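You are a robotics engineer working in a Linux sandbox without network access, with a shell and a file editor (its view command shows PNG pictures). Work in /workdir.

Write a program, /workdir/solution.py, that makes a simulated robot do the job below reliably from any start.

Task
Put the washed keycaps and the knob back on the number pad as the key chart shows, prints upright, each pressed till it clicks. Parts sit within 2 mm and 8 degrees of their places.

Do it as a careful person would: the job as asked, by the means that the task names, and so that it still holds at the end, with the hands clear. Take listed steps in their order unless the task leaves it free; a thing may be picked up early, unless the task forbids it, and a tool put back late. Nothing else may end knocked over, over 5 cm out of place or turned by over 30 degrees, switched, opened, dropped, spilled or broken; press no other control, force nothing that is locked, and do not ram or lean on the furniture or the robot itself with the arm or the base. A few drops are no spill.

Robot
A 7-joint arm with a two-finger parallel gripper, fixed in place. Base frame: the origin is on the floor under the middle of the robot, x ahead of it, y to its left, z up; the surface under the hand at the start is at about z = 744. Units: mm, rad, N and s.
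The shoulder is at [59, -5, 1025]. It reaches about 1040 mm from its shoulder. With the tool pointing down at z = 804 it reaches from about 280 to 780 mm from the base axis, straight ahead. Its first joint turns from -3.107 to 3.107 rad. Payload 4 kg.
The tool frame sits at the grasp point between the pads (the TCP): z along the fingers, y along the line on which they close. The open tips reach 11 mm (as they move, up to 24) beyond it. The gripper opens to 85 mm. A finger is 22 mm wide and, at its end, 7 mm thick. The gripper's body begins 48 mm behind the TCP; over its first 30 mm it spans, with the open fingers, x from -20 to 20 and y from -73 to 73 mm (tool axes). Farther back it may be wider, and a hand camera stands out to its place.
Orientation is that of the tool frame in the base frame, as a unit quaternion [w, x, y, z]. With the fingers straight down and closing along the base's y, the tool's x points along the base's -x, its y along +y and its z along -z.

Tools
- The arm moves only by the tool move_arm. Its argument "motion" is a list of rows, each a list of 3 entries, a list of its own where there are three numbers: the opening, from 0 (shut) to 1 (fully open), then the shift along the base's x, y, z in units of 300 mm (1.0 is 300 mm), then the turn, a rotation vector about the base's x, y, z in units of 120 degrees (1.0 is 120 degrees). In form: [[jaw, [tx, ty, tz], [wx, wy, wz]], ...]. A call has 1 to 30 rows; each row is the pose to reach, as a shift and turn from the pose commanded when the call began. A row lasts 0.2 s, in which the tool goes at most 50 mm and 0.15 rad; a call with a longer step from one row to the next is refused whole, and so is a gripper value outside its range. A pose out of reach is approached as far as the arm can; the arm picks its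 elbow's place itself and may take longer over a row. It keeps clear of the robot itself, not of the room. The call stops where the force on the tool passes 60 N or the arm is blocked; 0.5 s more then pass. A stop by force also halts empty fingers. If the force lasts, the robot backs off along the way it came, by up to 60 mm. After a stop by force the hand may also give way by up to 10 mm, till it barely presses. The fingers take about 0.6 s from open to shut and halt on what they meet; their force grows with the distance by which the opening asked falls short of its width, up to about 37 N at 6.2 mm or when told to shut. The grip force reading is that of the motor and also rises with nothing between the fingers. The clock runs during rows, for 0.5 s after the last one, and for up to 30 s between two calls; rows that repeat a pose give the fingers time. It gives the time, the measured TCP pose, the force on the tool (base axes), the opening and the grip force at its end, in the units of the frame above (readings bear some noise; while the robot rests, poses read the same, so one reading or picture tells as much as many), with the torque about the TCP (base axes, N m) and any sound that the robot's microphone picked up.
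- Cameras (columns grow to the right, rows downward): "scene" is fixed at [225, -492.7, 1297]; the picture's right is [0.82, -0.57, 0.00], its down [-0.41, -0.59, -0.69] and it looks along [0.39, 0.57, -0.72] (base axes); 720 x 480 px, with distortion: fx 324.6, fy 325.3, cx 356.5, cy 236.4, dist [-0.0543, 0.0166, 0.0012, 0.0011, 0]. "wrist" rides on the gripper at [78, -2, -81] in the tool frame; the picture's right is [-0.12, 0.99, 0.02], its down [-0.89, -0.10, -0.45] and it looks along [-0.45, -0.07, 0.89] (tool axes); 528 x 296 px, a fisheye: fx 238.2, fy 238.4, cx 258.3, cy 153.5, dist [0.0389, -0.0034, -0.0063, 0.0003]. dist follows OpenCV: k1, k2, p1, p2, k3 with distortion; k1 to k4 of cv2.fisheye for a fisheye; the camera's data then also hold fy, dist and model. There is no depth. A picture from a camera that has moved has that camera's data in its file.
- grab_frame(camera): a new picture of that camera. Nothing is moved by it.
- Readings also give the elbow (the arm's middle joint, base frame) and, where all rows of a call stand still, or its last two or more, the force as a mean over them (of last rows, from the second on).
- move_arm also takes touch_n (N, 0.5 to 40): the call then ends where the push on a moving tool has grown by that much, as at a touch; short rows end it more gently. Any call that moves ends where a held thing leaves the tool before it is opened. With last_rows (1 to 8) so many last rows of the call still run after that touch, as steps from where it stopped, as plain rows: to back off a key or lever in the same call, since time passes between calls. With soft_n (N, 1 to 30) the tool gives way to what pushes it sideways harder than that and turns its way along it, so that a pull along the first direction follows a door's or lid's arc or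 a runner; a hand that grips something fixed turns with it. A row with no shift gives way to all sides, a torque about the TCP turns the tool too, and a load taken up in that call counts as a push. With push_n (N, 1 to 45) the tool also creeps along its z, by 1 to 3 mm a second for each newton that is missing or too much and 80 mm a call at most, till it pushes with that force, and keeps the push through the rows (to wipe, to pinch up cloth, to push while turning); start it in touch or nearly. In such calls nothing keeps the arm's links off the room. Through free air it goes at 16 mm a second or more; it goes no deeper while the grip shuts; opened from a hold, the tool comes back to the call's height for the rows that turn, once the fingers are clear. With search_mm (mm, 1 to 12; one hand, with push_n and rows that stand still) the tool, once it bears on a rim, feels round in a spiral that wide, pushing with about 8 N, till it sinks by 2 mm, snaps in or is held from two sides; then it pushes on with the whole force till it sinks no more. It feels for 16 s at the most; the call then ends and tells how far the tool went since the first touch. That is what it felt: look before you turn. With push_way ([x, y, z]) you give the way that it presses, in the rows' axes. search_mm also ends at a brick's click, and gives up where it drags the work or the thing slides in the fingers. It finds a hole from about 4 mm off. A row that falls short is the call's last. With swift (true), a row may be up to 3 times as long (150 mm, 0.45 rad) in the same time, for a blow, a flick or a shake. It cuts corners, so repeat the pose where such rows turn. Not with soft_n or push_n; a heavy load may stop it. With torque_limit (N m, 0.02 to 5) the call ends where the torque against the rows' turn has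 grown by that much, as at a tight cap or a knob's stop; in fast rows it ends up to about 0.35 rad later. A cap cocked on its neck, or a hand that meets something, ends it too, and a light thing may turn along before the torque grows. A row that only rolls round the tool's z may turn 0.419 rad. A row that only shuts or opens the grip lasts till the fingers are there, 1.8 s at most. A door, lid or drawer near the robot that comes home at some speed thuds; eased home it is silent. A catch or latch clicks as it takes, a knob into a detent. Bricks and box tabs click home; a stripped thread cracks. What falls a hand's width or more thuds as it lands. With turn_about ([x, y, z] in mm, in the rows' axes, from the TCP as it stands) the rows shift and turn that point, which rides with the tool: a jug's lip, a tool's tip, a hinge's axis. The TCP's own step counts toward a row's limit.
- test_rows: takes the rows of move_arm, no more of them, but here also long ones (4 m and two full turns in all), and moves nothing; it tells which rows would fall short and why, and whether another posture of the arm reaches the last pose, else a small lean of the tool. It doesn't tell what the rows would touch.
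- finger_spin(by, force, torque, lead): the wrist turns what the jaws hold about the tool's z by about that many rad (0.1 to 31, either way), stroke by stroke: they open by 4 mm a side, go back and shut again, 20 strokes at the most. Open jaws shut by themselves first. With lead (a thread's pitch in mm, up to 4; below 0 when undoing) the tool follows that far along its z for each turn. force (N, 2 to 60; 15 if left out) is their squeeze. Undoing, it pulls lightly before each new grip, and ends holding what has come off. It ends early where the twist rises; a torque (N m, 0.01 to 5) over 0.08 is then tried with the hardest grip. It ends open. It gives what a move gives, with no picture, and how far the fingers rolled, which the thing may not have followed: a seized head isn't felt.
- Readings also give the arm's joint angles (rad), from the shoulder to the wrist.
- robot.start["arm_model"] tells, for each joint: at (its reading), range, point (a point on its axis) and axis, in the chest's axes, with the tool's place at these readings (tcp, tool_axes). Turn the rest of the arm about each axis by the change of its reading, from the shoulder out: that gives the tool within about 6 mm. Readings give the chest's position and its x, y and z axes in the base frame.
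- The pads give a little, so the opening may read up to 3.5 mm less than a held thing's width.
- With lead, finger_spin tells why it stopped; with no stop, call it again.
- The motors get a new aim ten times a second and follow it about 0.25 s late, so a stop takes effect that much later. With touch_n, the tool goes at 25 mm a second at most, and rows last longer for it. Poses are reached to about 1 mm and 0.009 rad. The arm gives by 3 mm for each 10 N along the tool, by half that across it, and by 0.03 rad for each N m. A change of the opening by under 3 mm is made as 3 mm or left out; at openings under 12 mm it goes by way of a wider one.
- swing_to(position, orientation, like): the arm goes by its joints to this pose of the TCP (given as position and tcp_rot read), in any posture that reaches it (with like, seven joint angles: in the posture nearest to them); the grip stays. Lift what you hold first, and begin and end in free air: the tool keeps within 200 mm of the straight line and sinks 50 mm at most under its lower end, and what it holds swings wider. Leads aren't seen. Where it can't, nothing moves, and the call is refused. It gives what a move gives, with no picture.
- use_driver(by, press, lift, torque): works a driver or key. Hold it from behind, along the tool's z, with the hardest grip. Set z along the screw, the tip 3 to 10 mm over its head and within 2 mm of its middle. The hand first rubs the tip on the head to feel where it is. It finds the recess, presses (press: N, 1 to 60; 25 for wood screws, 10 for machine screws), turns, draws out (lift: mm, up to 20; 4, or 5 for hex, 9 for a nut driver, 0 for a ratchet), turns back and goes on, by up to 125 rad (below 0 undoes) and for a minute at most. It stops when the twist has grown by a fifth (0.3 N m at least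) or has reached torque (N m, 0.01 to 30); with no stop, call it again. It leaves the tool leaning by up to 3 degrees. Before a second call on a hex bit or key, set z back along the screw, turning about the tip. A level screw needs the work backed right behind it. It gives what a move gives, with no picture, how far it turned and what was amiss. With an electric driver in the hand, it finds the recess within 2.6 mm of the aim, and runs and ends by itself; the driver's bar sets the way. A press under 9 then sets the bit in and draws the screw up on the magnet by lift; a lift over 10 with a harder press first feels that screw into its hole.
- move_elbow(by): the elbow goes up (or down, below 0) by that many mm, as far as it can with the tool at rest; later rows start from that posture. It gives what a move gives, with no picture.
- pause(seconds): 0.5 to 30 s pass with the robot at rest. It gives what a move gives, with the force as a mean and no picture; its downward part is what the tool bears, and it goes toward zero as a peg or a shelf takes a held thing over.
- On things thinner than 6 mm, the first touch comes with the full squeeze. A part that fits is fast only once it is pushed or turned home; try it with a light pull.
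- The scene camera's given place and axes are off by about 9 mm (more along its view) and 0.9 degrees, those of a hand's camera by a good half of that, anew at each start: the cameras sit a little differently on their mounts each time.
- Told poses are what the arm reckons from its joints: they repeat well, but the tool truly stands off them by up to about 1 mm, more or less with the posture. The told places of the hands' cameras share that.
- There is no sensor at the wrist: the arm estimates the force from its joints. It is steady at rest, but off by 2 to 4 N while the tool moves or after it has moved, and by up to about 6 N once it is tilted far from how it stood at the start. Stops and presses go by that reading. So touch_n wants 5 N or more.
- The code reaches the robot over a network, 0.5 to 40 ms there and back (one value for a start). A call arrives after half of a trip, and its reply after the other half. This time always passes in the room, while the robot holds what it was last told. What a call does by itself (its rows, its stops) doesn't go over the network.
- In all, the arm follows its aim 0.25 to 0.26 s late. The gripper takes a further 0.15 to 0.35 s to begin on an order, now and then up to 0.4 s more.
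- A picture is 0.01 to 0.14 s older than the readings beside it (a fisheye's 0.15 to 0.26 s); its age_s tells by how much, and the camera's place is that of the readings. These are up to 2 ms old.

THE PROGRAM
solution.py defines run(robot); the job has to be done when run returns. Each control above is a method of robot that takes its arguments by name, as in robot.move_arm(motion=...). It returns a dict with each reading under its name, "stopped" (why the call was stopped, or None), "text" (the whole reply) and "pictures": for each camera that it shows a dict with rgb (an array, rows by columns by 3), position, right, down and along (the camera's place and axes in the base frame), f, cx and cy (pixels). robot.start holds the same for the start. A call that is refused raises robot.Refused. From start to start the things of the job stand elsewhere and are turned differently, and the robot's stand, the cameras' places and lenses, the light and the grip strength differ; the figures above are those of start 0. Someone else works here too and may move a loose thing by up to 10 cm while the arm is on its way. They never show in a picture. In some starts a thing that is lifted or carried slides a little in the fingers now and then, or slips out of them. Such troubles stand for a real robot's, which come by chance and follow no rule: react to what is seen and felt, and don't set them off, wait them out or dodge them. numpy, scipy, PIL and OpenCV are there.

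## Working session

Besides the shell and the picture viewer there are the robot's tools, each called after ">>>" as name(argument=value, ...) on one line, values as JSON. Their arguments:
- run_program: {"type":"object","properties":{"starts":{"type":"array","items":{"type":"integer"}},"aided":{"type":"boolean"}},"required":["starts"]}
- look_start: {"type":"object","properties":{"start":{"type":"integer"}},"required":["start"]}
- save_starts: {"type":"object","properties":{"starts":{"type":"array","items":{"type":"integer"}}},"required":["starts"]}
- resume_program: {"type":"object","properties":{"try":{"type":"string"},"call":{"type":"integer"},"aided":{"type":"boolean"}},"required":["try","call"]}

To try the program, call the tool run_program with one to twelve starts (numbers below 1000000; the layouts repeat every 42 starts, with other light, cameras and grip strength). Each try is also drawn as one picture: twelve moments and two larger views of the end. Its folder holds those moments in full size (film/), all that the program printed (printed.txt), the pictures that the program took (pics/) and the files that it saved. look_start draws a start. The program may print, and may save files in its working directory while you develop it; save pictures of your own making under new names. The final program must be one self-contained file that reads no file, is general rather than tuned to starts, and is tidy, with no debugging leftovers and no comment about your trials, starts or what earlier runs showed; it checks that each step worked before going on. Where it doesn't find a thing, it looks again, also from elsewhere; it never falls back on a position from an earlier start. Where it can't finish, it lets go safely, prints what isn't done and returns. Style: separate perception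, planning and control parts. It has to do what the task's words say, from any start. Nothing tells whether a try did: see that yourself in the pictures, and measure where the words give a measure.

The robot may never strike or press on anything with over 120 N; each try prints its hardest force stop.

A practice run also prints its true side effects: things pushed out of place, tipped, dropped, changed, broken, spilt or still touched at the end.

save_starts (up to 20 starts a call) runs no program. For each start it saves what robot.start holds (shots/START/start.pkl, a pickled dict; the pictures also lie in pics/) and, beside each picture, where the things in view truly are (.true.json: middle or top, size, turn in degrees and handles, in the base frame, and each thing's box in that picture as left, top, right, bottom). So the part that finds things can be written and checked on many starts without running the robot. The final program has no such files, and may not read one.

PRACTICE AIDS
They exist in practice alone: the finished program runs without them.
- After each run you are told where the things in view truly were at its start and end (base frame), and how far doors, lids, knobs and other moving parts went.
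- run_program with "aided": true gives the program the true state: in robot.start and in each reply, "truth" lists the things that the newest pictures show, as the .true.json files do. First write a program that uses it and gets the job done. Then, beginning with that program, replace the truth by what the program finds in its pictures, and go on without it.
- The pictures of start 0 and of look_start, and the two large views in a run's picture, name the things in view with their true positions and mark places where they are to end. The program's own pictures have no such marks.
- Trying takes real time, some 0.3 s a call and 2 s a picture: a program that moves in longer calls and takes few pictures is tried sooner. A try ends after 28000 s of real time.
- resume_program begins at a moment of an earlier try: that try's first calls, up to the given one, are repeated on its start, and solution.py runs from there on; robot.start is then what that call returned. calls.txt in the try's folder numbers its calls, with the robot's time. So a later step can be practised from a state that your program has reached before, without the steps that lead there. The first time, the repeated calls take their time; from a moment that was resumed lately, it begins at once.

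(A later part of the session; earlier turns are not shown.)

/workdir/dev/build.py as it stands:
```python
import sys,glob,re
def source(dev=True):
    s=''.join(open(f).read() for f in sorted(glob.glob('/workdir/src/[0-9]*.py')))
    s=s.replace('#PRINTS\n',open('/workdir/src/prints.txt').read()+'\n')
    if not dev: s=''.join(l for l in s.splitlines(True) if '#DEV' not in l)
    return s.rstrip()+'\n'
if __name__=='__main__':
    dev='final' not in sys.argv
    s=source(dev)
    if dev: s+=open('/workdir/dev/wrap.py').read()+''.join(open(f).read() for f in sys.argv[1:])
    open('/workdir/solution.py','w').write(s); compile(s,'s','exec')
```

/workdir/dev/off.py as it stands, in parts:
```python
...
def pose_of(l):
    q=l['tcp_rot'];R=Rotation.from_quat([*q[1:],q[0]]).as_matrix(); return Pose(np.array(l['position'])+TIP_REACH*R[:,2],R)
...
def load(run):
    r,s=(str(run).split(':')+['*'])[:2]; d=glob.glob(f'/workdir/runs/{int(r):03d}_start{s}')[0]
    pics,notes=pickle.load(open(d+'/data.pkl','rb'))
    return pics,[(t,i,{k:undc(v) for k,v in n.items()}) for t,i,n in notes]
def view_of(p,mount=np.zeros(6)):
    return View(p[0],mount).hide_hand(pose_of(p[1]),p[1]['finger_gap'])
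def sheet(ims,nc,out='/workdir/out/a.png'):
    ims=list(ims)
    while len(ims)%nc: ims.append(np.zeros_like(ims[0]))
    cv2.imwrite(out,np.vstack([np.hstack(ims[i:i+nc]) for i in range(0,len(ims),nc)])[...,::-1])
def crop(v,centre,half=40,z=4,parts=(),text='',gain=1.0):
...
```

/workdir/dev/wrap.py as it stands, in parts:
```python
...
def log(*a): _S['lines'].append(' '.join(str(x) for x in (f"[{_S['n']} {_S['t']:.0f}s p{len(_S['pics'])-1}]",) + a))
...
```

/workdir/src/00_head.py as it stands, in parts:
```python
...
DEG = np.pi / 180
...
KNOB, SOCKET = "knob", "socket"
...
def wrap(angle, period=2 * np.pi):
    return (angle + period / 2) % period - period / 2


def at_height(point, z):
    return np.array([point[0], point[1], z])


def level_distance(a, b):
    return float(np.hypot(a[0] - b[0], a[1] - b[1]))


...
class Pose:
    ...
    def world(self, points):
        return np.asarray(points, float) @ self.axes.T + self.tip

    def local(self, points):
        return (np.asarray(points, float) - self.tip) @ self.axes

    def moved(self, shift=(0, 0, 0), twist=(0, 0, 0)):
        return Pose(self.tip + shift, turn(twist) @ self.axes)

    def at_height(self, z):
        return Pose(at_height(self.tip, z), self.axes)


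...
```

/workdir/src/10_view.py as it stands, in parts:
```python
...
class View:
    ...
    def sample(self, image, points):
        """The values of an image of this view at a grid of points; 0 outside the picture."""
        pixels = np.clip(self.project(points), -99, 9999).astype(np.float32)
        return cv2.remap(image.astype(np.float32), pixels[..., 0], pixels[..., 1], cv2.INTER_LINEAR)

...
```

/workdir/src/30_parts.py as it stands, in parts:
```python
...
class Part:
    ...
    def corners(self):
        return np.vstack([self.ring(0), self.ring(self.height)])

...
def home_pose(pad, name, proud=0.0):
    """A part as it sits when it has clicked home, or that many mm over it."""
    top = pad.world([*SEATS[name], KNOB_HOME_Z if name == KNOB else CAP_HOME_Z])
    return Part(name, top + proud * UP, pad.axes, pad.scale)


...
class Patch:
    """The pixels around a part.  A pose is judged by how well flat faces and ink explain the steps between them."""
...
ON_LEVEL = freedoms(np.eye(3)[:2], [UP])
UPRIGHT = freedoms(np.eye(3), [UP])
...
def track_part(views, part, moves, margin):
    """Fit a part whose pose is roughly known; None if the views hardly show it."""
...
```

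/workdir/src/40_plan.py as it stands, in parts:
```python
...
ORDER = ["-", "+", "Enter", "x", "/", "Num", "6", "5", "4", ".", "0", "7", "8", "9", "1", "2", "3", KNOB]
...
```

>>> run_program(starts=[1,2,5,8,18,6], aided=true)

```text
start 1: the program ran to its end; ended at 683 s after 500 calls; force stops 0; side effects: none; picture: runs/012_start1/film.png
truly, at the start (base frame, mm): keycap middle [546.0, -28.0, 744.0], turned 98.0 degrees; keycap middle [715.0, 232.0, 744.0], turned 64.0 degrees; keycap middle [645.0, 227.0, 744.0], turned -132.0 degrees; keycap middle [682.0, 195.0, 744.0], turned 94.0 degrees; long keycap middle [577.0, 31.0, 744.0], turned 12.0 degrees; long keycap middle [641.0, -58.0, 744.0], turned -163.0 degrees; wide keycap middle [709.0, -13.0, 744.0], turned -17.0 degrees; keycap middle [789.0, 246.0, 744.0], turned -101.0 degrees; keycap middle [658.0, 327.0, 744.0], turned 167.0 degrees; keycap middle [671.0, -143.0, 744.0], turned 24.0 degrees; keycap middle [711.0, 320.0, 744.0], turned 124.0 degrees; keycap middle [626.0, 278.0, 744.0], turned -144.0 degrees; keycap middle [614.0, -88.0, 744.0], turned 167.0 degrees; keycap middle [622.0, -12.0, 744.0], turned -58.0 degrees; keycap middle [541.0, -73.0, 744.0], turned 170.0 degrees; keycap middle [752.0, 175.0, 744.0], turned 41.0 degrees
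truly, at the end (base frame, mm): keycap middle [704.0, 119.0, 764.0], turned -105.0 degrees; keycap middle [699.0, 101.0, 764.0], turned -105.0 degrees; keycap middle [694.0, 83.0, 764.0], turned -105.0 degrees; keycap middle [689.0, 65.0, 764.0], turned -105.0 degrees; long keycap middle [662.0, 72.0, 764.0], turned -106.0 degrees; long keycap middle [626.0, 82.0, 764.0], turned -106.0 degrees; wide keycap middle [630.0, 130.0, 764.0], turned -106.0 degrees; keycap middle [622.0, 103.0, 764.0], turned -105.0 degrees; keycap middle [650.0, 134.0, 764.0], turned -103.0 degrees; keycap middle [645.0, 116.0, 764.0], turned -105.0 degrees; keycap middle [640.0, 98.0, 764.0], turned -105.0 degrees; keycap middle [668.0, 129.0, 764.0], turned -105.0 degrees; keycap middle [663.0, 111.0, 764.0], turned -106.0 degrees; keycap middle [658.0, 93.0, 764.0], turned -105.0 degrees; keycap middle [686.0, 124.0, 764.0], turned -105.0 degrees; keycap middle [681.0, 106.0, 764.0], turned -105.0 degrees
Not done: []

start 2: the program ran to its end; ended at 618 s after 470 calls; force stops 0; side effects: none; picture: runs/012_start2/film.png
truly, at the start (base frame, mm): keycap middle [721.0, -294.0, 757.0], turned -20.0 degrees; keycap middle [720.0, 58.0, 757.0], turned -7.0 degrees; keycap middle [622.0, -302.0, 757.0], turned 32.0 degrees; keycap middle [566.0, -233.0, 757.0], turned -17.0 degrees; long keycap middle [564.0, -166.0, 757.0], turned -65.0 degrees; long keycap middle [711.0, -182.0, 757.0], turned -91.0 degrees; wide keycap middle [653.0, -254.0, 757.0], turned -150.0 degrees; keycap middle [546.0, -274.0, 757.0], turned 105.0 degrees; keycap middle [601.0, 33.0, 757.0], turned 127.0 degrees; keycap middle [717.0, -233.0, 757.0], turned 74.0 degrees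; keycap middle [722.0, 139.0, 757.0], turned -47.0 degrees; keycap middle [683.0, 14.0, 757.0], turned 18.0 degrees; keycap middle [789.0, 38.0, 757.0], turned -51.0 degrees; keycap middle [649.0, 85.0, 757.0], turned -38.0 degrees; keycap middle [648.0, 178.0, 757.0], turned -146.0 degrees; keycap middle [773.0, 7.0, 757.0], turned -115.0 degrees
truly, at the end (base frame, mm): keycap middle [701.0, -63.0, 778.0], turned -101.0 degrees; keycap middle [697.0, -81.0, 778.0], turned -101.0 degrees; keycap middle [693.0, -99.0, 778.0], turned -102.0 degrees; keycap middle [690.0, -117.0, 778.0], turned -102.0 degrees; long keycap middle [662.0, -112.0, 778.0], turned -102.0 degrees; long keycap middle [626.0, -104.0, 778.0], turned -101.0 degrees; wide keycap middle [627.0, -57.0, 778.0], turned -101.0 degrees; keycap middle [621.0, -84.0, 778.0], turned -102.0 degrees; keycap middle [647.0, -52.0, 778.0], turned -102.0 degrees; keycap middle [643.0, -70.0, 778.0], turned -102.0 degrees; keycap middle [639.0, -88.0, 778.0], turned -102.0 degrees; keycap middle [665.0, -55.0, 778.0], turned -101.0 degrees; keycap middle [661.0, -74.0, 778.0], turned -101.0 degrees; keycap middle [657.0, -92.0, 778.0], turned -101.0 degrees; keycap middle [683.0, -59.0, 778.0], turned -102.0 degrees; keycap middle [679.0, -77.0, 778.0], turned -98.0 degrees
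Not done: ['knob']
[410 545s p94] STOPPED stopped in row 6: the held thing left the tool; the commanded pose is now the
[468 616s p106] MISSET knob

start 5: the program ran to its end; ended at 650 s after 483 calls; force stops 0; side effects: none; picture: runs/012_start5/film.png
truly, at the start (base frame, mm): keycap middle [205.0, -475.0, 756.0], turned -109.0 degrees; keycap middle [-92.0, -694.0, 756.0], turned 66.0 degrees; keycap middle [-45.0, -512.0, 756.0], turned 61.0 degrees; keycap middle [212.0, -576.0, 756.0], turned -156.0 degrees; long keycap middle [11.0, -524.0, 756.0], turned 8.0 degrees; long keycap middle [-6.0, -665.0, 756.0], turned 69.0 degrees; wide keycap middle [-66.0, -611.0, 756.0], turned 18.0 degrees; keycap middle [294.0, -545.0, 756.0], turned -70.0 degrees; keycap middle [221.0, -619.0, 756.0], turned -6.0 degrees; keycap middle [286.0, -467.0, 756.0], turned -106.0 degrees; keycap middle [-104.0, -548.0, 756.0], turned 89.0 degrees; keycap middle [-51.0, -683.0, 756.0], turned 84.0 degrees; keycap middle [276.0, -638.0, 756.0], turned -153.0 degrees; keycap middle [7.0, -588.0, 756.0], turned -81.0 degrees; keycap middle [255.0, -486.0, 756.0], turned -175.0 degrees; keycap middle [-131.0, -592.0, 756.0], turned -178.0 degrees
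truly, at the end (base frame, mm): keycap middle [125.0, -597.0, 776.0], turned -173.0 degrees; keycap middle [107.0, -600.0, 776.0], turned -174.0 degrees; keycap middle [89.0, -602.0, 776.0], turned -173.0 degrees; keycap middle [71.0, -604.0, 776.0], turned -173.0 degrees; long keycap middle [68.0, -577.0, 776.0], turned -173.0 degrees; long keycap middle [63.0, -541.0, 776.0], turned -173.0 degrees; wide keycap middle [107.0, -526.0, 776.0], turned -173.0 degrees; keycap middle [80.0, -530.0, 776.0], turned -173.0 degrees; keycap middle [119.0, -543.0, 776.0], turned -173.0 degrees; keycap middle [100.0, -545.0, 776.0], turned -173.0 degrees; keycap middle [82.0, -548.0, 776.0], turned -173.0 degrees; keycap middle [121.0, -561.0, 776.0], turned -172.0 degrees; keycap middle [103.0, -563.0, 776.0], turned -173.0 degrees; keycap middle [85.0, -566.0, 776.0], turned -173.0 degrees; keycap middle [123.0, -579.0, 776.0], turned -173.0 degrees; keycap middle [105.0, -582.0, 776.0], turned -173.0 degrees
Not done: []

start 8: the program ran to its end; ended at 698 s after 527 calls; force stops 0; side effects: none; picture: runs/012_start8/film.png
truly, at the start (base frame, mm): keycap middle [625.0, 211.0, 752.0], turned 43.0 degrees; keycap middle [733.0, 2.0, 752.0], turned -56.0 degrees; keycap middle [807.0, -128.0, 752.0], turned 5.0 degrees; keycap middle [709.0, 179.0, 752.0], turned -122.0 degrees; long keycap middle [779.0, 11.0, 752.0], turned 102.0 degrees; long keycap middle [659.0, 1.0, 752.0], turned 171.0 degrees; wide keycap middle [723.0, -46.0, 752.0], turned -140.0 degrees; keycap middle [610.0, 317.0, 752.0], turned -83.0 degrees; keycap middle [762.0, 186.0, 752.0], turned 7.0 degrees; keycap middle [697.0, 279.0, 752.0], turned -165.0 degrees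; keycap middle [726.0, 239.0, 752.0], turned -62.0 degrees; keycap middle [651.0, -116.0, 752.0], turned 156.0 degrees; keycap middle [651.0, -68.0, 752.0], turned 26.0 degrees; keycap middle [632.0, 158.0, 752.0], turned -95.0 degrees; keycap middle [699.0, 226.0, 752.0], turned -147.0 degrees; keycap middle [809.0, -56.0, 752.0], turned 6.0 degrees
truly, at the end (base frame, mm): keycap middle [730.0, 123.0, 772.0], turned -82.0 degrees; keycap middle [733.0, 105.0, 772.0], turned -82.0 degrees; keycap middle [735.0, 88.0, 772.0], turned -82.0 degrees; keycap middle [738.0, 70.0, 772.0], turned -83.0 degrees; long keycap middle [711.0, 66.0, 772.0], turned -82.0 degrees; long keycap middle [676.0, 61.0, 772.0], turned -82.0 degrees; wide keycap middle [661.0, 104.0, 772.0], turned -82.0 degrees; keycap middle [664.0, 78.0, 772.0], turned -83.0 degrees; keycap middle [693.0, 120.0, 782.0], turned -85.0 degrees; keycap middle [680.0, 98.0, 772.0], turned -81.0 degrees; keycap middle [682.0, 80.0, 772.0], turned -82.0 degrees; keycap middle [695.0, 118.0, 772.0], turned -82.0 degrees; keycap middle [697.0, 100.0, 772.0], turned -82.0 degrees; keycap middle [700.0, 83.0, 772.0], turned -82.0 degrees; keycap middle [713.0, 121.0, 772.0], turned -82.0 degrees; keycap middle [715.0, 103.0, 772.0], turned -83.0 degrees
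Not done: ['1']
[121 178s p33] NOGRIP x [-0.4 -0.1 -0.1]
[441 591s p113] NOTFOUND 1

start 18: the program ran to its end; ended at 650 s after 495 calls; force stops 0; side effects: none; picture: runs/012_start18/film.png
truly, at the start (base frame, mm): keycap middle [592.0, 310.0, 751.0], turned -35.0 degrees; keycap middle [577.0, -63.0, 751.0], turned -132.0 degrees; keycap middle [568.0, 399.0, 751.0], turned -125.0 degrees; keycap middle [725.0, -24.0, 751.0], turned 10.0 degrees; long keycap middle [649.0, -68.0, 751.0], turned 43.0 degrees; long keycap middle [739.0, 11.0, 751.0], turned 82.0 degrees; wide keycap middle [579.0, -15.0, 751.0], turned 175.0 degrees; keycap middle [645.0, 3.0, 751.0], turned 68.0 degrees; keycap middle [572.0, 203.0, 751.0], turned 14.0 degrees; keycap middle [750.0, -90.0, 751.0], turned -53.0 degrees; keycap middle [602.0, 274.0, 751.0], turned -119.0 degrees; keycap middle [609.0, 205.0, 751.0], turned 126.0 degrees; keycap middle [682.0, 196.0, 751.0], turned 97.0 degrees; keycap middle [544.0, 232.0, 751.0], turned -40.0 degrees; keycap middle [678.0, -116.0, 751.0], turned -51.0 degrees; keycap middle [675.0, 269.0, 751.0], turned -26.0 degrees
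truly, at the end (base frame, mm): keycap middle [664.0, 133.0, 771.0], turned -83.0 degrees; keycap middle [666.0, 115.0, 771.0], turned -82.0 degrees; keycap middle [669.0, 97.0, 771.0], turned -83.0 degrees; keycap middle [671.0, 78.0, 771.0], turned -83.0 degrees; long keycap middle [643.0, 75.0, 771.0], turned -83.0 degrees; long keycap middle [607.0, 71.0, 771.0], turned -83.0 degrees; wide keycap middle [592.0, 115.0, 771.0], turned -83.0 degrees; keycap middle [595.0, 88.0, 771.0], turned -83.0 degrees; keycap middle [609.0, 127.0, 771.0], turned -83.0 degrees; keycap middle [611.0, 109.0, 771.0], turned -83.0 degrees; keycap middle [614.0, 90.0, 771.0], turned -83.0 degrees; keycap middle [628.0, 129.0, 771.0], turned -83.0 degrees; keycap middle [630.0, 111.0, 771.0], turned -83.0 degrees; keycap middle [632.0, 92.0, 771.0], turned -83.0 degrees; keycap middle [646.0, 131.0, 771.0], turned -82.0 degrees; keycap middle [648.0, 113.0, 771.0], turned -83.0 degrees
Not done: []

start 6: the program ran to its end; ended at 658 s after 484 calls; force stops 0; side effects: none; picture: runs/012_start6/film.png
truly, at the start (base frame, mm): keycap middle [685.0, 182.0, 759.0], turned -54.0 degrees; keycap middle [694.0, 226.0, 759.0], turned -67.0 degrees; keycap middle [694.0, -51.0, 759.0], turned -176.0 degrees; keycap middle [600.0, -121.0, 759.0], turned -153.0 degrees; long keycap middle [625.0, -52.0, 759.0], turned 177.0 degrees; long keycap middle [670.0, 9.0, 759.0], turned 165.0 degrees; wide keycap middle [534.0, 9.0, 759.0], turned 61.0 degrees; keycap middle [543.0, -76.0, 759.0], turned 105.0 degrees; keycap middle [571.0, 279.0, 759.0], turned -44.0 degrees; keycap middle [587.0, 180.0, 759.0], turned 160.0 degrees; keycap middle [688.0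, -92.0, 759.0], turned 9.0 degrees; keycap middle [587.0, 345.0, 759.0], turned 43.0 degrees; keycap middle [654.0, 261.0, 759.0], turned 129.0 degrees; keycap middle [669.0, 341.0, 759.0], turned -137.0 degrees; keycap middle [535.0, -34.0, 759.0], turned -166.0 degrees; keycap middle [648.0, 198.0, 759.0], turned 51.0 degrees
truly, at the end (base frame, mm): keycap middle [653.0, 122.0, 779.0], turned -97.0 degrees; keycap middle [651.0, 104.0, 779.0], turned -97.0 degrees; keycap middle [649.0, 86.0, 779.0], turned -96.0 degrees; keycap middle [646.0, 68.0, 779.0], turned -97.0 degrees; long keycap middle [620.0, 72.0, 779.0], turned -96.0 degrees; long keycap middle [584.0, 76.0, 779.0], turned -96.0 degrees; wide keycap middle [580.0, 121.0, 779.0], turned -97.0 degrees; keycap middle [577.0, 95.0, 779.0], turned -97.0 degrees; keycap middle [599.0, 128.0, 779.0], turned -97.0 degrees; keycap middle [597.0, 110.0, 779.0], turned -96.0 degrees; keycap middle [595.0, 93.0, 779.0], turned -97.0 degrees; keycap middle [617.0, 126.0, 779.0], turned -97.0 degrees; keycap middle [615.0, 108.0, 779.0], turned -97.0 degrees; keycap middle [613.0, 91.0, 779.0], turned -97.0 degrees; keycap middle [635.0, 124.0, 779.0], turned -97.0 degrees; keycap middle [633.0, 106.0, 779.0], turned -97.0 degrees
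Not done: []
```

```bash
cd /workdir && export OMP_NUM_THREADS=1 && cat > dev/ctx.sh <<'EOF'
#!/bin/bash
# ctx.sh RUN [before after]: context of the upper-case events
for d in /workdir/runs/$(printf %03d ${1%%:*})_start$([[ $1 == *:* ]] && echo ${1##*:} || echo '*'); do
  if grep -qE '\] [A-Z]{4}' $d/log.txt; then echo "== $d"; grep -E -B${2:-3} -A${3:-3} '\] [A-Z]{4}' $d/log.txt | cut -c1-190; fi
done
EOF
chmod +x dev/ctx.sh; dev/ctx.sh 12 5 6
cat > dev/st.py <<'EOF'
import re,glob,sys,numpy as np
np.set_printoptions(suppress=True,precision=2,linewidth=200)
num=lambda s:[float(x) for x in re.findall(r'-?\d+\.?\d*',s)]
S={}
def add(k,v,tag): S.setdefault(k,[]).append((v,tag))
for r in sys.argv[1:]:
  for d in sorted(glob.glob(f'/workdir/runs/{int(r):03d}_start*')):
    L=open(d+'/log.txt').read().split('\n'); name=None
    for k,l in enumerate(L):
        if not l.startswith('['): continue
        b=l[l.index(']')+1:].strip(); w=b.split(); tag=f"{r}:{d.split('start')[1]}/{l.split()[2][:-1]}/{name}"
        if w[0]=='inspect': name=w[1]
        if w[0]=='touch': add('touch',num(b)[:1],tag)
        if w[0]=='take': depth=-num(b)[2]; lean=num(b)[3]
        if w[0]=='gap': n=num(b); add('gap '+('knob' if name=='knob' else 'edge' if depth<3 else 'lean' if lean else 'deep'),[n[1]-n[0],n[2]],tag); g0=n[1]
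        if w[0]=='lower':
            n=num(b); seat=' set ' in L[k+1]
            add('lower '+('knob' if name=='knob' else 'edge' if depth<3 else 'seat' if seat else 'other'),[n[3],n[0],n[7]-g0],tag)
        if w[0]=='set' and w[1]!='None': n=num(b[b.rindex('['):]); add('set '+('knob' if name=='knob' else 'edge' if depth<3 else 'deep'),[np.hypot(*n[:2]),n[2],float(w[2][1:]),float(w[3][1:])],tag)
        if w[0]=='press': n=num(' '.join(w[2:])); add('press'+' knob'*(name=='knob'),[n[0],n[-1]],tag)
for k in sorted(S):
    a=np.array([v for v,_ in S[k]]); t=[t for _,t in S[k]]
    print(k,len(a),'mean',a.mean(0),'sd',a.std(0),'min',a.min(0),'max',a.max(0),t[a[:,0].argmin()],t[a[:,0].argmax()])
EOF
python3 dev/st.py 12
```

```text
== /workdir/runs/012_start2
[394 524s p90]   gap 16.5 16.9 26.7
[398 533s p91]   lower 1.0 [0.3 0.5 0.2] [ 1.  -0.3  0.7] 16.9
[403 537s p92] inspect 2 2 m0.08 i2.01 T[-0.5 -0.   0.5] 1 0 moved [0.2 1.  0. ] 0 lead [1.0]
[405 539s p93]   take [ 0.   0.  -2.4] lean 0 roll -95 2 m0.19 i1.23 T[-0.4  0.6  0.5] 1 0 [0.2 0.6 0. ]
[407 541s p93]   gap 14.8 14.4 18.7
[410 545s p94] STOPPED stopped in row 6: the held thing left the tool; the commanded pose is now the measured one [] [0.211, 0.96, 0.677, 1.286, -0.611, 1.103, -1.241]
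[410 545s p94]   lower 1.0 [ 0.4 -0.2  0.4] [-0.3 -0.4  2.1] 9.4
[412 548s p94]   lower 1.0 [ 0.3 -0.   0.3] [-0.8 -0.1  0.5] 10.8
[417 552s p95]   set 2 m0.04 i2.45 T[-0.1  0.   0.1] -0 0 [-0.3  0.3] -0.6
[422 559s p95]   press 2 -0.1 36.0 [ 1.7  0.2 34.3] after -1.3
[425 563s p96] inspect 3 3 m0.05 i2.26 T[-0.8 -0.5  0.5] 1 0 moved [-0.3  0.  -0. ] 0 lead [1.09]
[427 565s p97]   take [ 0.   0.  -7.5] lean 0 roll -58 3 m0.19 i1.13 T[-0.8 -0.4  0.5] 3 0 [-0.1  0.1  0. ]
--
[455 600s p103] inspect knob knob m0.10 i0.00 moved [-0.2  1.2 -0. ] -4 lead [1.0]
[457 602s p104]   take [ 0.4  0.  -9. ] lean 4 roll -60 knob m0.30 i0.00 [-0.1 -0.8  0. ]
[459 604s p104]   gap 19.4 18.7 18.4
[463 611s p105]   lower 3.0 [ 0.2  0.2 -2.2] [-0.9 -0.9  1.1] 18.7
[468 616s p106]   set knob m0.41 i0.00 [-2.  -0.6] -10.5
[468 616s p106] MISSET knob
[470 618s p107] cpu 26
== /workdir/runs/012_start8
[108 159s p31]   set Enter m0.07 i0.63 T[0.5 1.3 0.4] -0 0 [0.2 0.6] 0.1
[113 167s p31]   press Enter -0.3 36.0 [-0.3  0.5 36.7] after -1.3
[116 172s p32] inspect x x m0.05 i1.89 T[0.2 1.1 0.4] -0 0 moved [ 0.  -0.1 -0. ] 0 lead [1.17]
[118 174s p33]   take [ 4.5  0.  -7.2] lean 6 roll 15 x m0.50 i0.01 [ 1.1 -0.3  0. ]
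[120 177s p33]   gap 16.2 12.1 0.1
[121 178s p33] NOGRIP x [-0.4 -0.1 -0.1]
[127 183s p36] gone x
[129 186s p37] inspect x x m0.04 i2.03 T[-0.1  0.6  0.4] 0 0 moved [-0.6  0.4  0. ] 0 lead [1.34]
[131 188s p38]   take [ 3.   0.  -6.2] lean 0 roll 17 x m0.10 i1.17 T[0.  0.1 0.4] 1 0 [ 0.1 -0.5  0. ]
[133 190s p38]   gap 15.7 15.6 27.0
[136 196s p39]   lower 1.0 [-0.  -0.2 -0.5] [-0.3 -0.8  2.5] 15.6
[140 200s p40]   set x m0.04 i2.25 T[0.2 0.7 0.4] 0 0 [ 0.4 -0.1] 0.3
--
[404 546s p97]   gap 16.1 16.5 27.3
[407 552s p98]   lower 1.0 [ 0.2 -0.3 -0.1] [-1.6  0.   2. ] 16.5
[416 559s p101] gone 1
[428 573s p107] survey 3 lacks ['1']
[441 591s p113] survey 3 lacks ['1']
[441 591s p113] NOTFOUND 1
[443 596s p114] inspect 2 2 m0.03 i2.50 T[-0.2  1.   0.4] -0 0 moved [-0.3  0.6  0. ] 0 lead [1.7]
[445 598s p115]   take [ 0.   0.  -7.3] lean 0 roll -9 2 m0.03 i2.38 T[0.2 0.7 0.4] 0 0 [ 0.4 -0.3  0. ]
[447 600s p115]   gap 15.9 16.5 27.4
[450 606s p116]   lower 1.0 [ 0.6 -0.   6.7] [-5.3 -2.3 11.8] 16.5
[455 610s p117] inspect 2 2 m0.04 i2.46 T[ 0.9 -0.7  0.4] 0 0 moved [ 0.9 -0.4  0. ] 0 lead [1.0]
[457 612s p118]   take [ 0.   0.  -2.4] lean 0 roll 89 2 m0.27 i0.62 T[0.4 0.2 0.4] -0 0 [-0.5  1.   0. ]
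gap deep 96 mean [ 0.23 26.13] sd [0.23 5.12] min [-0.4 16.3] max [ 0.7 35.7] 12:2/p22/+ 12:2/p18/-
gap edge 35 mean [-0.51 19.93] sd [0.21 2.49] min [-0.9 14.4] max [-0.2 27. ] 12:6/p86/1 12:1/p83/7
gap knob 7 mean [-0.3  24.69] sd [0.27 5.73] min [-0.7 17.6] max [ 0. 32.] 12:2/p104/knob 12:6/p104/knob
gap lean 11 mean [-0.06 22.22] sd [1.32 8.24] min [-4.1  0.1] max [ 0.8 31.6] 12:8/p33/x 12:1/p69/.
lower edge 36 mean [-0.51  1.83 -0.24] sd [0.55 0.99 1.  ] min [-2.  1. -5.] max [0.4 3.  0. ] 12:1/p105/1 12:2/p94/2
lower knob 7 mean [-1.6   2.43  0.  ] sd [0.9 0.9 0. ] min [-2.4  1.   0. ] max [-0.1  3.   0. ] 12:5/p108/knob 12:6/p105/knob
lower other 40 mean [ 0.25  1.   -0.03] sd [1.1  0.   0.15] min [-0.3  1.  -0.8] max [6.7 1.  0. ] 12:1/p102/1 12:8/p116/2
lower seat 66 mean [ 0.05  1.03 -0.02] sd [0.5  0.24 0.09] min [-0.8  1.  -0.5] max [1.7 3.  0. ] 12:18/p34/x 12:5/p38//
press 101 mean [-0.13 -1.3 ] sd [0.14 0.15] min [-0.6 -1.7] max [ 0.2 -0.9] 12:8/p40/x 12:6/p52/4
press knob 5 mean [-0.06 -1.3 ] sd [0.15 0.14] min [-0.2 -1.5] max [ 0.2 -1.1] 12:6/p109/knob 12:1/p124/knob
set deep 66 mean [0.42 0.02 0.06 1.79] sd [0.22 0.42 0.04 0.62] min [ 0.1  -1.2   0.02  0.49] max [1.1  1.6  0.24 2.89] 12:2/p36// 12:6/p52/4
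set edge 35 mean [0.59 0.29 0.04 2.36] sd [0.24 0.7  0.02 0.32] min [ 0.22 -0.6   0.02  1.37] max [1.08 3.1  0.11 3.09] 12:1/p85/7 12:6/p67/7
set knob 6 mean [ 1.21 -1.23  0.31  0.  ] sd [0.47 6.97 0.12 0.  ] min [  0.73 -10.5    0.17   0.  ] max [2.09 9.7  0.51 0.  ] 12:1/p124/knob 12:2/p106/knob
touch 6 mean [-0.1] sd [0.51] min [-0.82] max [0.59] 12:5/p16/None 12:2/p16/None
```

```bash
cd /workdir && export OMP_NUM_THREADS=1 && cat > dev/t16.py <<'EOF'
# crops of noted pictures: t16.py half zoom ncols RUN:START=i,j ...
exec(open('/workdir/dev/off.py').read())
ims=[]
for a in sys.argv[4:]:
    run,idx=a.split('=');pics,notes=load(run)
    for i in map(int,idx.split(',')):
        t,_,n=min([x for x in notes if x[2]['rough'] is not None],key=lambda x:abs(x[1]-i))
        v=view_of(pics[i],n['mount']); ims.append(crop(v,n['rough'].top,int(sys.argv[1]),int(sys.argv[2]),text=f"{run} {i} {t} {n['rough'].name}",gain=1.2,parts=[(n['rough'],(0,255,0))] if os.environ.get('O') else []))
sheet(ims,int(sys.argv[3]))
EOF
python3 dev/t16.py 45 4 4 12:8=98,99,100,101 12:2=92,93,94,95,103,104,105,106; grep -h knob -A0 runs/012*/log.txt | cut -c1-120 | head -40
```

```text
[481 655s p121] inspect knob knob m0.11 i0.00 moved [-0.2 -0.6  0. ] -3 lead [1.0]
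[483 657s p122]   take [ 1.3  0.  -8.9] lean 12 roll 22 knob m0.28 i0.00 [-0.3  0.   0. ]
--
[492 672s p124]   set knob m0.26 i0.00 [-0.7  0.2] 4.9
[497 680s p124]   press knob 0.2 22.0 [ 2.4  1.5 23. ] after -1.1
--
[475 624s p107] inspect knob knob m0.12 i0.00 moved [-0.4 -0.8  0. ] 0 lead [1.0]
[477 626s p108]   take [ 0.  0. -9.] lean 0 roll -73 knob m0.14 i0.00 [-0.8  1.2  0. ]
--
[488 640s p110]   set knob m0.17 i0.00 [-0.9 -0.4] -5.7
[492 647s p110]   press knob -0.0 29.0 [ 3.9 -2.6 29.3] after -1.4
--
[455 600s p103] inspect knob knob m0.10 i0.00 moved [-0.2  1.2 -0. ] -4 lead [1.0]
[457 602s p104]   take [ 0.4  0.  -9. ] lean 4 roll -60 knob m0.30 i0.00 [-0.1 -0.8  0. ]
--
[468 616s p106]   set knob m0.41 i0.00 [-2.  -0.6] -10.5
[468 616s p106] MISSET knob
--
[464 626s p106] inspect knob knob m0.20 i0.00 moved [0.1 0.9 0. ] -2 lead [1.0]
[466 628s p107]   take [ 0.   0.  -8.9] lean 0 roll 114 knob m0.27 i0.00 [-0.   0.1  0. ]
--
[476 642s p109]   set knob m0.51 i0.00 [-0.3  1.5] -6.3
[480 648s p109]   press knob -0.1 14.0 [ 0.6 -2.4 13. ] after -1.3
--
[452 613s p103] inspect knob knob m0.12 i0.00 moved [-0.1 -0.3  0. ] -1 lead [1.0]
[454 617s p104]   take [ 4.   0.  -8.7] lean 0 roll 27 knob m0.08 i0.00 [-0.6 -0.4  0. ]
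--
[464 630s p106] inspect knob knob m0.11 i0.00 moved [ 1.2 -0.7  0. ] 10 lead [1.0]
[466 632s p107]   take [ 0.   0.  -8.7] lean 0 roll -19 knob m0.11 i0.00 [-0.9  1.   0. ]
--
[477 648s p109]   set knob m0.18 i0.00 [-0.2 -1.1] 0.5
[481 655s p109]   press knob -0.2 22.0 [ 4.6 -0.7 21.1] after -1.2
--
[507 670s p128] inspect knob knob m0.08 i0.00 moved [ 0.3 -0.2  0. ] 4 lead [1.0]
[509 672s p129]   take [ 0.8  0.  -8.6] lean 8 roll 25 knob m0.08 i0.00 [-0.8  0.8  0. ]
--
[520 689s p131]   set knob m0.33 i0.00 [-0.1  0.8] 9.7
[524 696s p131]   press knob -0.2 29.0 [-0.1  0.4 30.2] after -1.5
```

View /workdir/out/a.png

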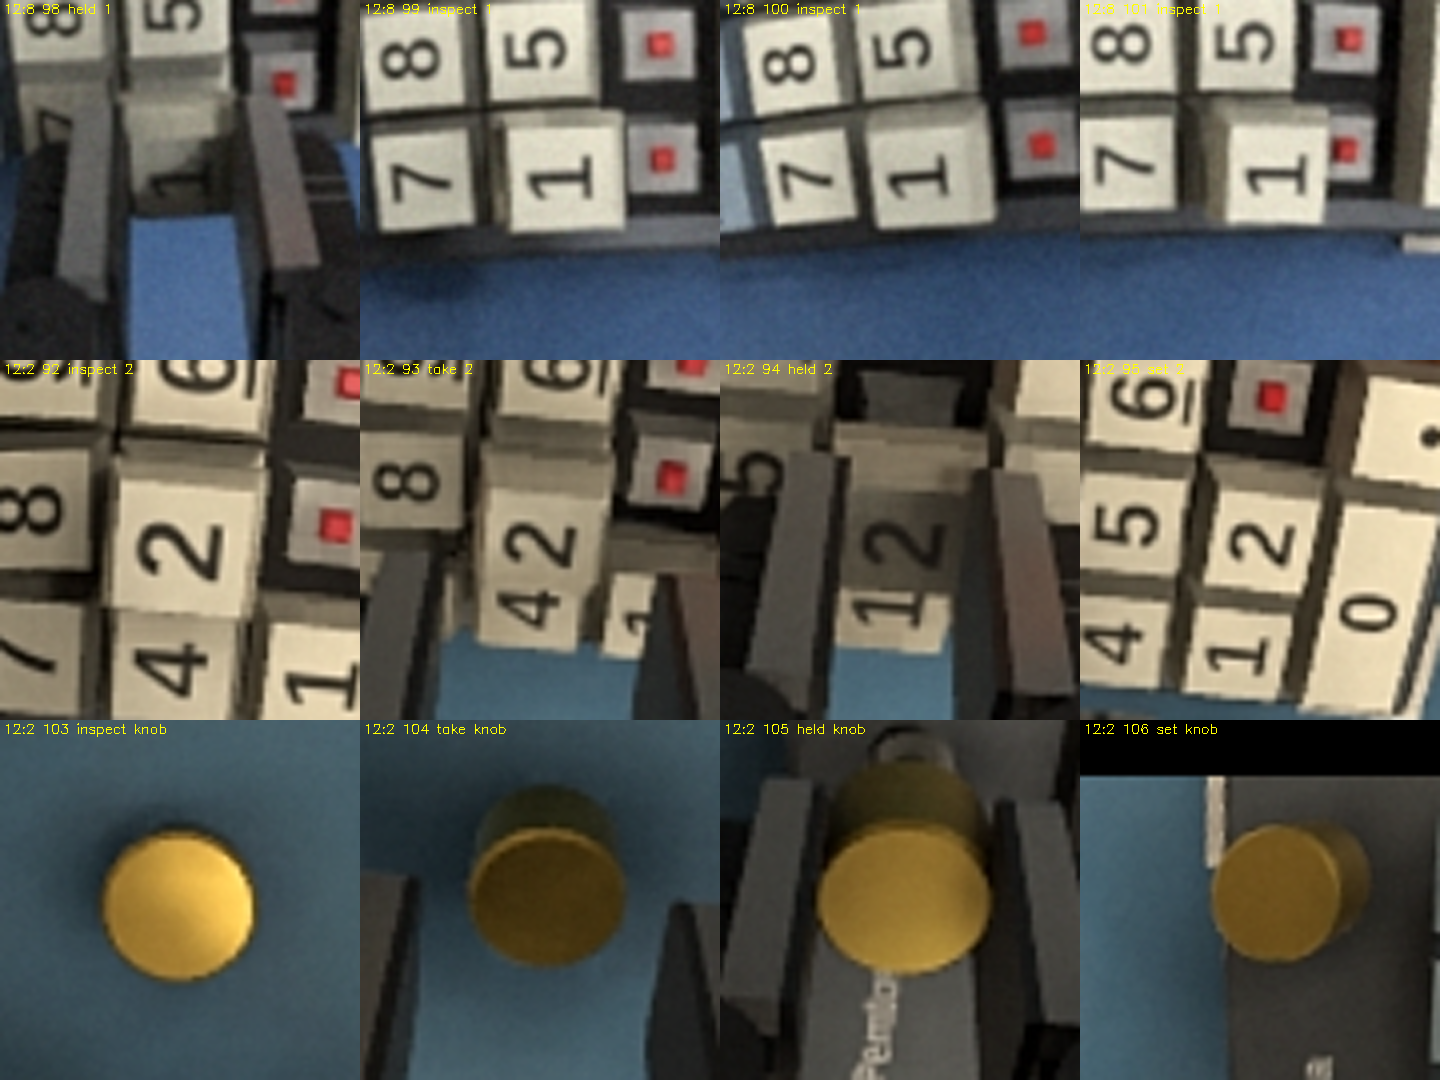

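```bash
cd /workdir && export OMP_NUM_THREADS=1 && cat > /tmp/t.py <<'EOF'
exec(open('/workdir/dev/off.py').read())
D=[]
for run in '12:1 12:2 12:5 12:6 12:8 12:18'.split():
  pics,notes=load(run)
  for t,i,n in notes:
    if n['rough'] is not None and n['rough'].name=='knob' and t in('inspect','take','set'): D.append((run,t,view_of(pics[i],n['mount']),n['rough'],n['pad']))
  o=[]
  for k,(t,i,n) in enumerate(notes):
    if t=='inspect' and n['pad'].local(n['rough'].top)[2]>30 and notes[k-1][0]=='held':
        v=view_of(pics[i],n['mount']); r=n['rough']; P=Patch(v,r.corners(),4)
        b=min((r.moved([x,y,0]) for x in np.arange(-3,3.1,1.5) for y in np.arange(-3,3.1,1.5)),key=P.error)
        s=track_part([v],b,ON_LEVEL,1.5); hp=pose_of(pics[notes[k-1][1]][1])
        o.append(f"{r.name}{((s.top-r.top)@hp.axes)[:2].round(1)}{wrap(s.yaw-r.yaw)/DEG:.0f} l{np.linalg.norm(hp.lean)/DEG:.0f}")
  print(run,' '.join(o))
for KNOB_HEIGHT in (13,14,15,16):
  for KNOB_WIDTH in (19.5,20,20.5):
    R={}
    for run,t,v,r,pad in D:
        r=replace(r,top=at_height(r.top,pad.origin[2]+r.height)) if t!='set' else r
        s=track_part([v],r,ON_LEVEL,3); R.setdefault(t,[]).append(s.misfit)
        if t=='inspect': last=s
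        if t=='take': R.setdefault('d',[]).append(level_distance(s.top,last.top))
        if t=='set': R.setdefault('sx',[]).append(pad.local(s.top)[0]);R.setdefault('sy',[]).append(pad.local(s.top)[1])
    print(KNOB_HEIGHT,KNOB_WIDTH,{k:round(float(np.mean(v)),3) for k,v in R.items()})
  print(np.array(R['sx']),np.array(R['sy']))
EOF
python3 /tmp/t.py
```

```text
12:1 7[0.8 0.1]-0 l0 8[ 0.1 -0. ]-0 l0 9[ 1.6 -0. ]-0 l0 1[ 0.8 -0. ]-1 l0 2[-0.7  0.2]-0 l0 3[ 1.3 -0.7]-2 l8
12:2 7[ 0.6 -0.6]0 l0 8[ 0.1 -0.1]0 l0 9[-0.4 -0. ]1 l0 1[ 0.3 -0.5]0 l0 2[-1.  0.]0 l0 3[ 0.1 -0.1]0 l0
12:5 7[-0.1  0.4]0 l0 8[-0.5  0.6]-0 l0 9[0.4 0.3]-0 l0 1[ 0.7 -0.2]0 l0 2[0.  0.1]0 l0 3[0.6 0.2]0 l0
12:6 7[0.2 0.4]-0 l0 8[0.9 0.1]0 l0 9[ 0.  -0.1]-0 l0 1[0.5 0.3]-0 l0 2[-0.6  0.4]0 l0 3[0.8 0.6]-0 l0
12:8 7[-0.1 -1.6]0 l0 8[-0.1  0.2]1 l8 9[-0.3  1.1]-0 l0 1[0.5 2.4]-0 l4 2[-0.5  0.8]0 l0 3[1.  0.2]0 l0
12:18 7[ 0.2 -0. ]-0 l0 8[0.2 0.6]0 l0 9[0.6 0.7]0 l0 1[-0.3  0.4]0 l0 2[ 0.8 -0. ]1 l0 3[-3.   0.8]-1 l0
13 19.5 {'inspect': 0.065, 'take': 0.191, 'd': 0.724, 'set': 0.496, 'sx': 26.566, 'sy': 68.673}
13 20 {'inspect': 0.116, 'take': 0.192, 'd': 0.819, 'set': 0.523, 'sx': 26.382, 'sy': 68.991}
13 20.5 {'inspect': 0.17, 'take': 0.206, 'd': 1.109, 'set': 0.536, 'sx': 26.596, 'sy': 68.997}
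[26.15 26.39 27.83 27.04 25.89 26.27] [68.41 69.51 69.25 68.91 69.92 67.99]
14 19.5 {'inspect': 0.077, 'take': 0.206, 'd': 0.7, 'set': 0.496, 'sx': 26.554, 'sy': 68.699}
14 20 {'inspect': 0.132, 'take': 0.194, 'd': 0.831, 'set': 0.527, 'sx': 26.359, 'sy': 69.029}
14 20.5 {'inspect': 0.183, 'take': 0.214, 'd': 1.101, 'set': 0.544, 'sx': 26.501, 'sy': 69.039}
[26.15 26.36 27.33 27.02 25.89 26.26] [68.43 69.63 69.35 68.94 69.89 68.01]
15 19.5 {'inspect': 0.091, 'take': 0.234, 'd': 0.664, 'set': 0.503, 'sx': 26.579, 'sy': 68.719}
15 20 {'inspect': 0.149, 'take': 0.235, 'd': 1.007, 'set': 0.526, 'sx': 26.299, 'sy': 69.139}
15 20.5 {'inspect': 0.195, 'take': 0.231, 'd': 1.26, 'set': 0.547, 'sx': 26.485, 'sy': 69.052}
[26.15 26.35 27.25 27.   25.9  26.25] [68.45 69.68 69.33 68.95 69.88 68.03]
16 19.5 {'inspect': 0.108, 'take': 0.244, 'd': 0.915, 'set': 0.501, 'sx': 26.571, 'sy': 68.734}
16 20 {'inspect': 0.164, 'take': 0.275, 'd': 1.089, 'set': 0.505, 'sx': 26.476, 'sy': 68.676}
16 20.5 {'inspect': 0.206, 'take': 0.304, 'd': 1.321, 'set': 0.541, 'sx': 26.516, 'sy': 69.018}
[26.14 26.42 27.37 27.01 25.91 26.25] [68.45 69.52 69.32 68.95 69.83 68.04]
```

```bash
cd /workdir && export OMP_NUM_THREADS=1 && cat > /tmp/t.py <<'EOF'
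exec(open('/workdir/dev/off.py').read())
D=[];ims=[]
for run in '12:1 12:2 12:5 12:6 12:8 12:18'.split():
  pics,notes=load(run)
  k=[(t,i,n) for t,i,n in notes if n['rough'] is not None and n['rough'].name=='knob' and t in('inspect','take')][:2]
  n=k[1][2]; r=n['rough']
  vs=[view_of(pics[i],n['mount']) for i in list(range(11,17))+[k[0][1],k[1][1]]]
  vs=[v for v in vs if level_distance(v.place,r.top)<200 and Patch(v,r.corners(),0).shown>.95]
  D.append((vs,r,n['pad'])); v=max(vs,key=lambda v:level_distance(v.place,r.top)); ims.append(crop(v,r.middle,20,8,gain=1.8)); 
sheet(ims,3)
for KNOB_HEIGHT in (12,13,14,15):
  for KNOB_WIDTH in (18.5,19,19.5):
    R=[]
    for vs,r,pad in D:
        s=track_part(vs,r,UPRIGHT,3); R.append((s.misfit,pad.local(s.top)[2]))
    R=np.array(R); print(KNOB_HEIGHT,KNOB_WIDTH,R[:,0].mean().round(3),R[:,1])
EOF
python3 /tmp/t.py
```

```text
12 18.5 0.083 [14.05 15.77 15.54 15.01 13.21 16.3 ]
12 19 0.075 [13.86 13.47 12.98 14.31 12.78 13.45]
12 19.5 0.091 [13.55 12.52  9.81 13.93 12.25 11.69]
13 18.5 0.084 [14.04 15.73 15.54 14.96 13.21 16.36]
13 19 0.075 [13.86 13.41 12.98 14.28 12.79 13.39]
13 19.5 0.092 [13.57 12.52  9.75 13.93 12.28 11.72]
14 18.5 0.084 [14.08 15.67 15.52 14.87 13.24 16.42]
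14 19 0.075 [13.88 13.39 13.01 14.26 12.76 13.36]
14 19.5 0.092 [13.6  12.55  9.61 13.93 12.27 11.72]
15 18.5 0.085 [14.07 15.57 15.51 14.88 13.26 16.46]
15 19 0.076 [13.89 13.43 13.06 14.27 12.78 13.32]
15 19.5 0.092 [13.61 12.56  9.63 13.95 12.29 11.73]
```

View /workdir/out/a.png

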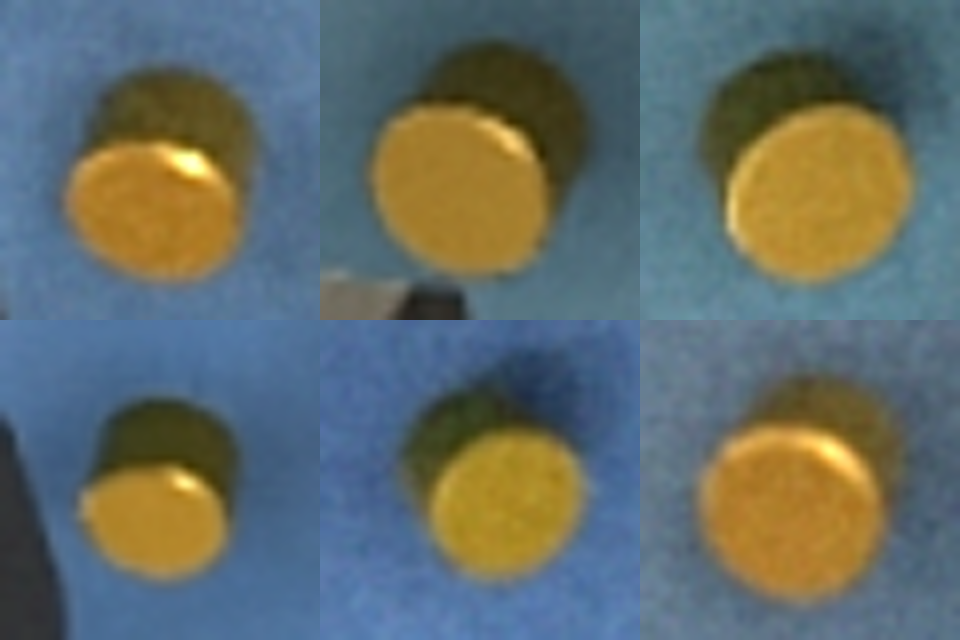

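```bash
cd /workdir && export OMP_NUM_THREADS=1 && grep -B10 -A1 "set 8" runs/012_start2/log.txt | cut -c1-150; grep -B5 -A1 "set 1" runs/012_start1/log.txt | cut -c1-150; cat > dev/fin.py <<'EOF'
# final view of each start of a run, with the fitted offsets of all parts
exec(open('/workdir/dev/off.py').read())
ims=[]
for r in sys.argv[1:]:
 for d in sorted(glob.glob(f'/workdir/runs/{int(r):03d}_start*'),key=lambda d:int(d.split('start')[1])):
  run=f"{r}:{d.split('start')[1]}"; pics,notes=load(run)
  f=[x for x in notes if x[0]=='final']
  if not f: print(run,'no final'); continue
  t,i,n=f[-1]; v=view_of(pics[i],n['mount']); pad=n['pad']; R={}
  for name in ORDER:
    h=home_pose(pad,name); s=track_part([v],h,ON_LEVEL,1.0)
    R[name]=(*((s.top-h.top)@pad.axes)[:2],0 if name==KNOB else wrap(s.yaw-h.yaw)/DEG,1 if name==KNOB else s.ink) if s else (9,9,0,0)
  a=np.array(list(R.values())); m=np.median(a,0)
  print(run,'median',m[:3],' '.join(f'{k}{np.round(v,1)}' for k,v in R.items() if np.hypot(*(v[:2]-m[:2]))>1.2 or abs(v[2])>2 or v[3]<.3))
  x,y=np.meshgrid(np.arange(-55,55,.4),np.arange(92,-64,-.4)); im=np.uint8(np.clip(v.sample(v.rgb,pad.world(np.stack([x,y,0*x+32],-1)))*1.2,0,255)); cv2.putText(im,run,(3,15),0,.6,(255,0,255),2); ims.append(im)
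sheet(ims,6)
EOF
python3 dev/fin.py 12
```

```text
[283 388s p67]   set 7 m0.04 i2.32 T[-0.5  0.4  0.1] -0 0 [-0.6 -0. ] 0.2
[289 397s p67]   press 7 -0.2 36.0 [-0.1 -0.6 36. ] after -1.4
[292 400s p68] inspect 8 8 m0.06 i2.21 T[-0.3 -0.4  0.5] 0 0 moved [0.3 0.2 0. ] 0 lead [1.17]
[294 402s p69]   take [ 0.   0.  -7.5] lean 0 roll 65 8 m0.06 i2.24 T[-0.3 -0.5  0.5] 0 0 [-0.  -0.1  0. ]
[296 405s p69]   gap 16.5 16.9 26.3
[299 409s p70]   lower 1.0 [ 0.2 -0.3  0.3] [-1.1 -0.3  2.9] 16.9
[304 414s p71] inspect 8 8 m0.08 i1.93 T[0.2 0.1 0.5] -0 0 moved [-0.1  0.1  0. ] 0 lead [1.0]
[306 415s p72]   take [ 0.   0.  -2.4] lean 0 roll 86 8 m0.19 i1.17 T[ 0.2 -0.5  0.5] 0 0 [-0.  -0.6  0. ]
[308 418s p72]   gap 14.8 14.4 18.9
[312 422s p73]   lower 3.0 [ 0.4 -0.1 -0.8] [-1.4  0.5  3.3] 14.4
[317 427s p74]   set 8 m0.05 i2.19 T[-0.   0.1  0.1] -1 0 [-0.4 -0.1] 3.1
[322 435s p74]   press 8 -0.0 36.0 [ 1.7 -1.2 34.5] after -1.3
[393 547s p102]   lower 1.0 [-0.3  0.2 -0.3] [-2.3  0.6  2.4] 17.2
[397 550s p103] inspect 1 1 m0.06 i1.97 T[-0.   0.8  0.1] -1 0 moved [ 0.8 -0.2  0. ] -1 lead [1.0]
[399 552s p104]   take [ 0.   0.  -2.4] lean 0 roll -28 1 m0.05 i1.79 T[-0.1  1.3  0.1] 0 0 [-0.1  0.5  0. ]
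[401 555s p104]   gap 15.0 14.5 17.6
[405 559s p105]   lower 3.0 [ 0.   0.2 -2. ] [-0.3 -0.1  3.4] 14.5
[410 566s p106]   set 1 m0.03 i2.55 T[ 0.4 -0.  -0.4] 0 0 [0.2 0.1] 2.3
[414 572s p106]   press 1 -0.2 14.0 [ 1.9  0.5 15.5] after -1.2
12:1 median [-0.12 -0.   -0.37] 
12:2 median [-0.15 -0.83  0.07] 8[-0.1 -0.8  2.9  1.5] knob[-0.   0.4  0.   1. ]
12:5 median [-0.53 -0.18 -0.32] Enter[-0.7 -0.5 -0.4  0.3]
12:6 median [ 0.43  0.52 -0.33] 
12:8 median [-0.67  0.19 -0.08] +[-1.2  0.2  0.2  0.1] Enter[-1.4  0.4 -0.4  0.1] 4[-0.7 -0.5 -3.3  0. ] 1[-1.  -0.3 -1.   0.2]
12:18 median [ 0.52 -0.43  0.02] 
```

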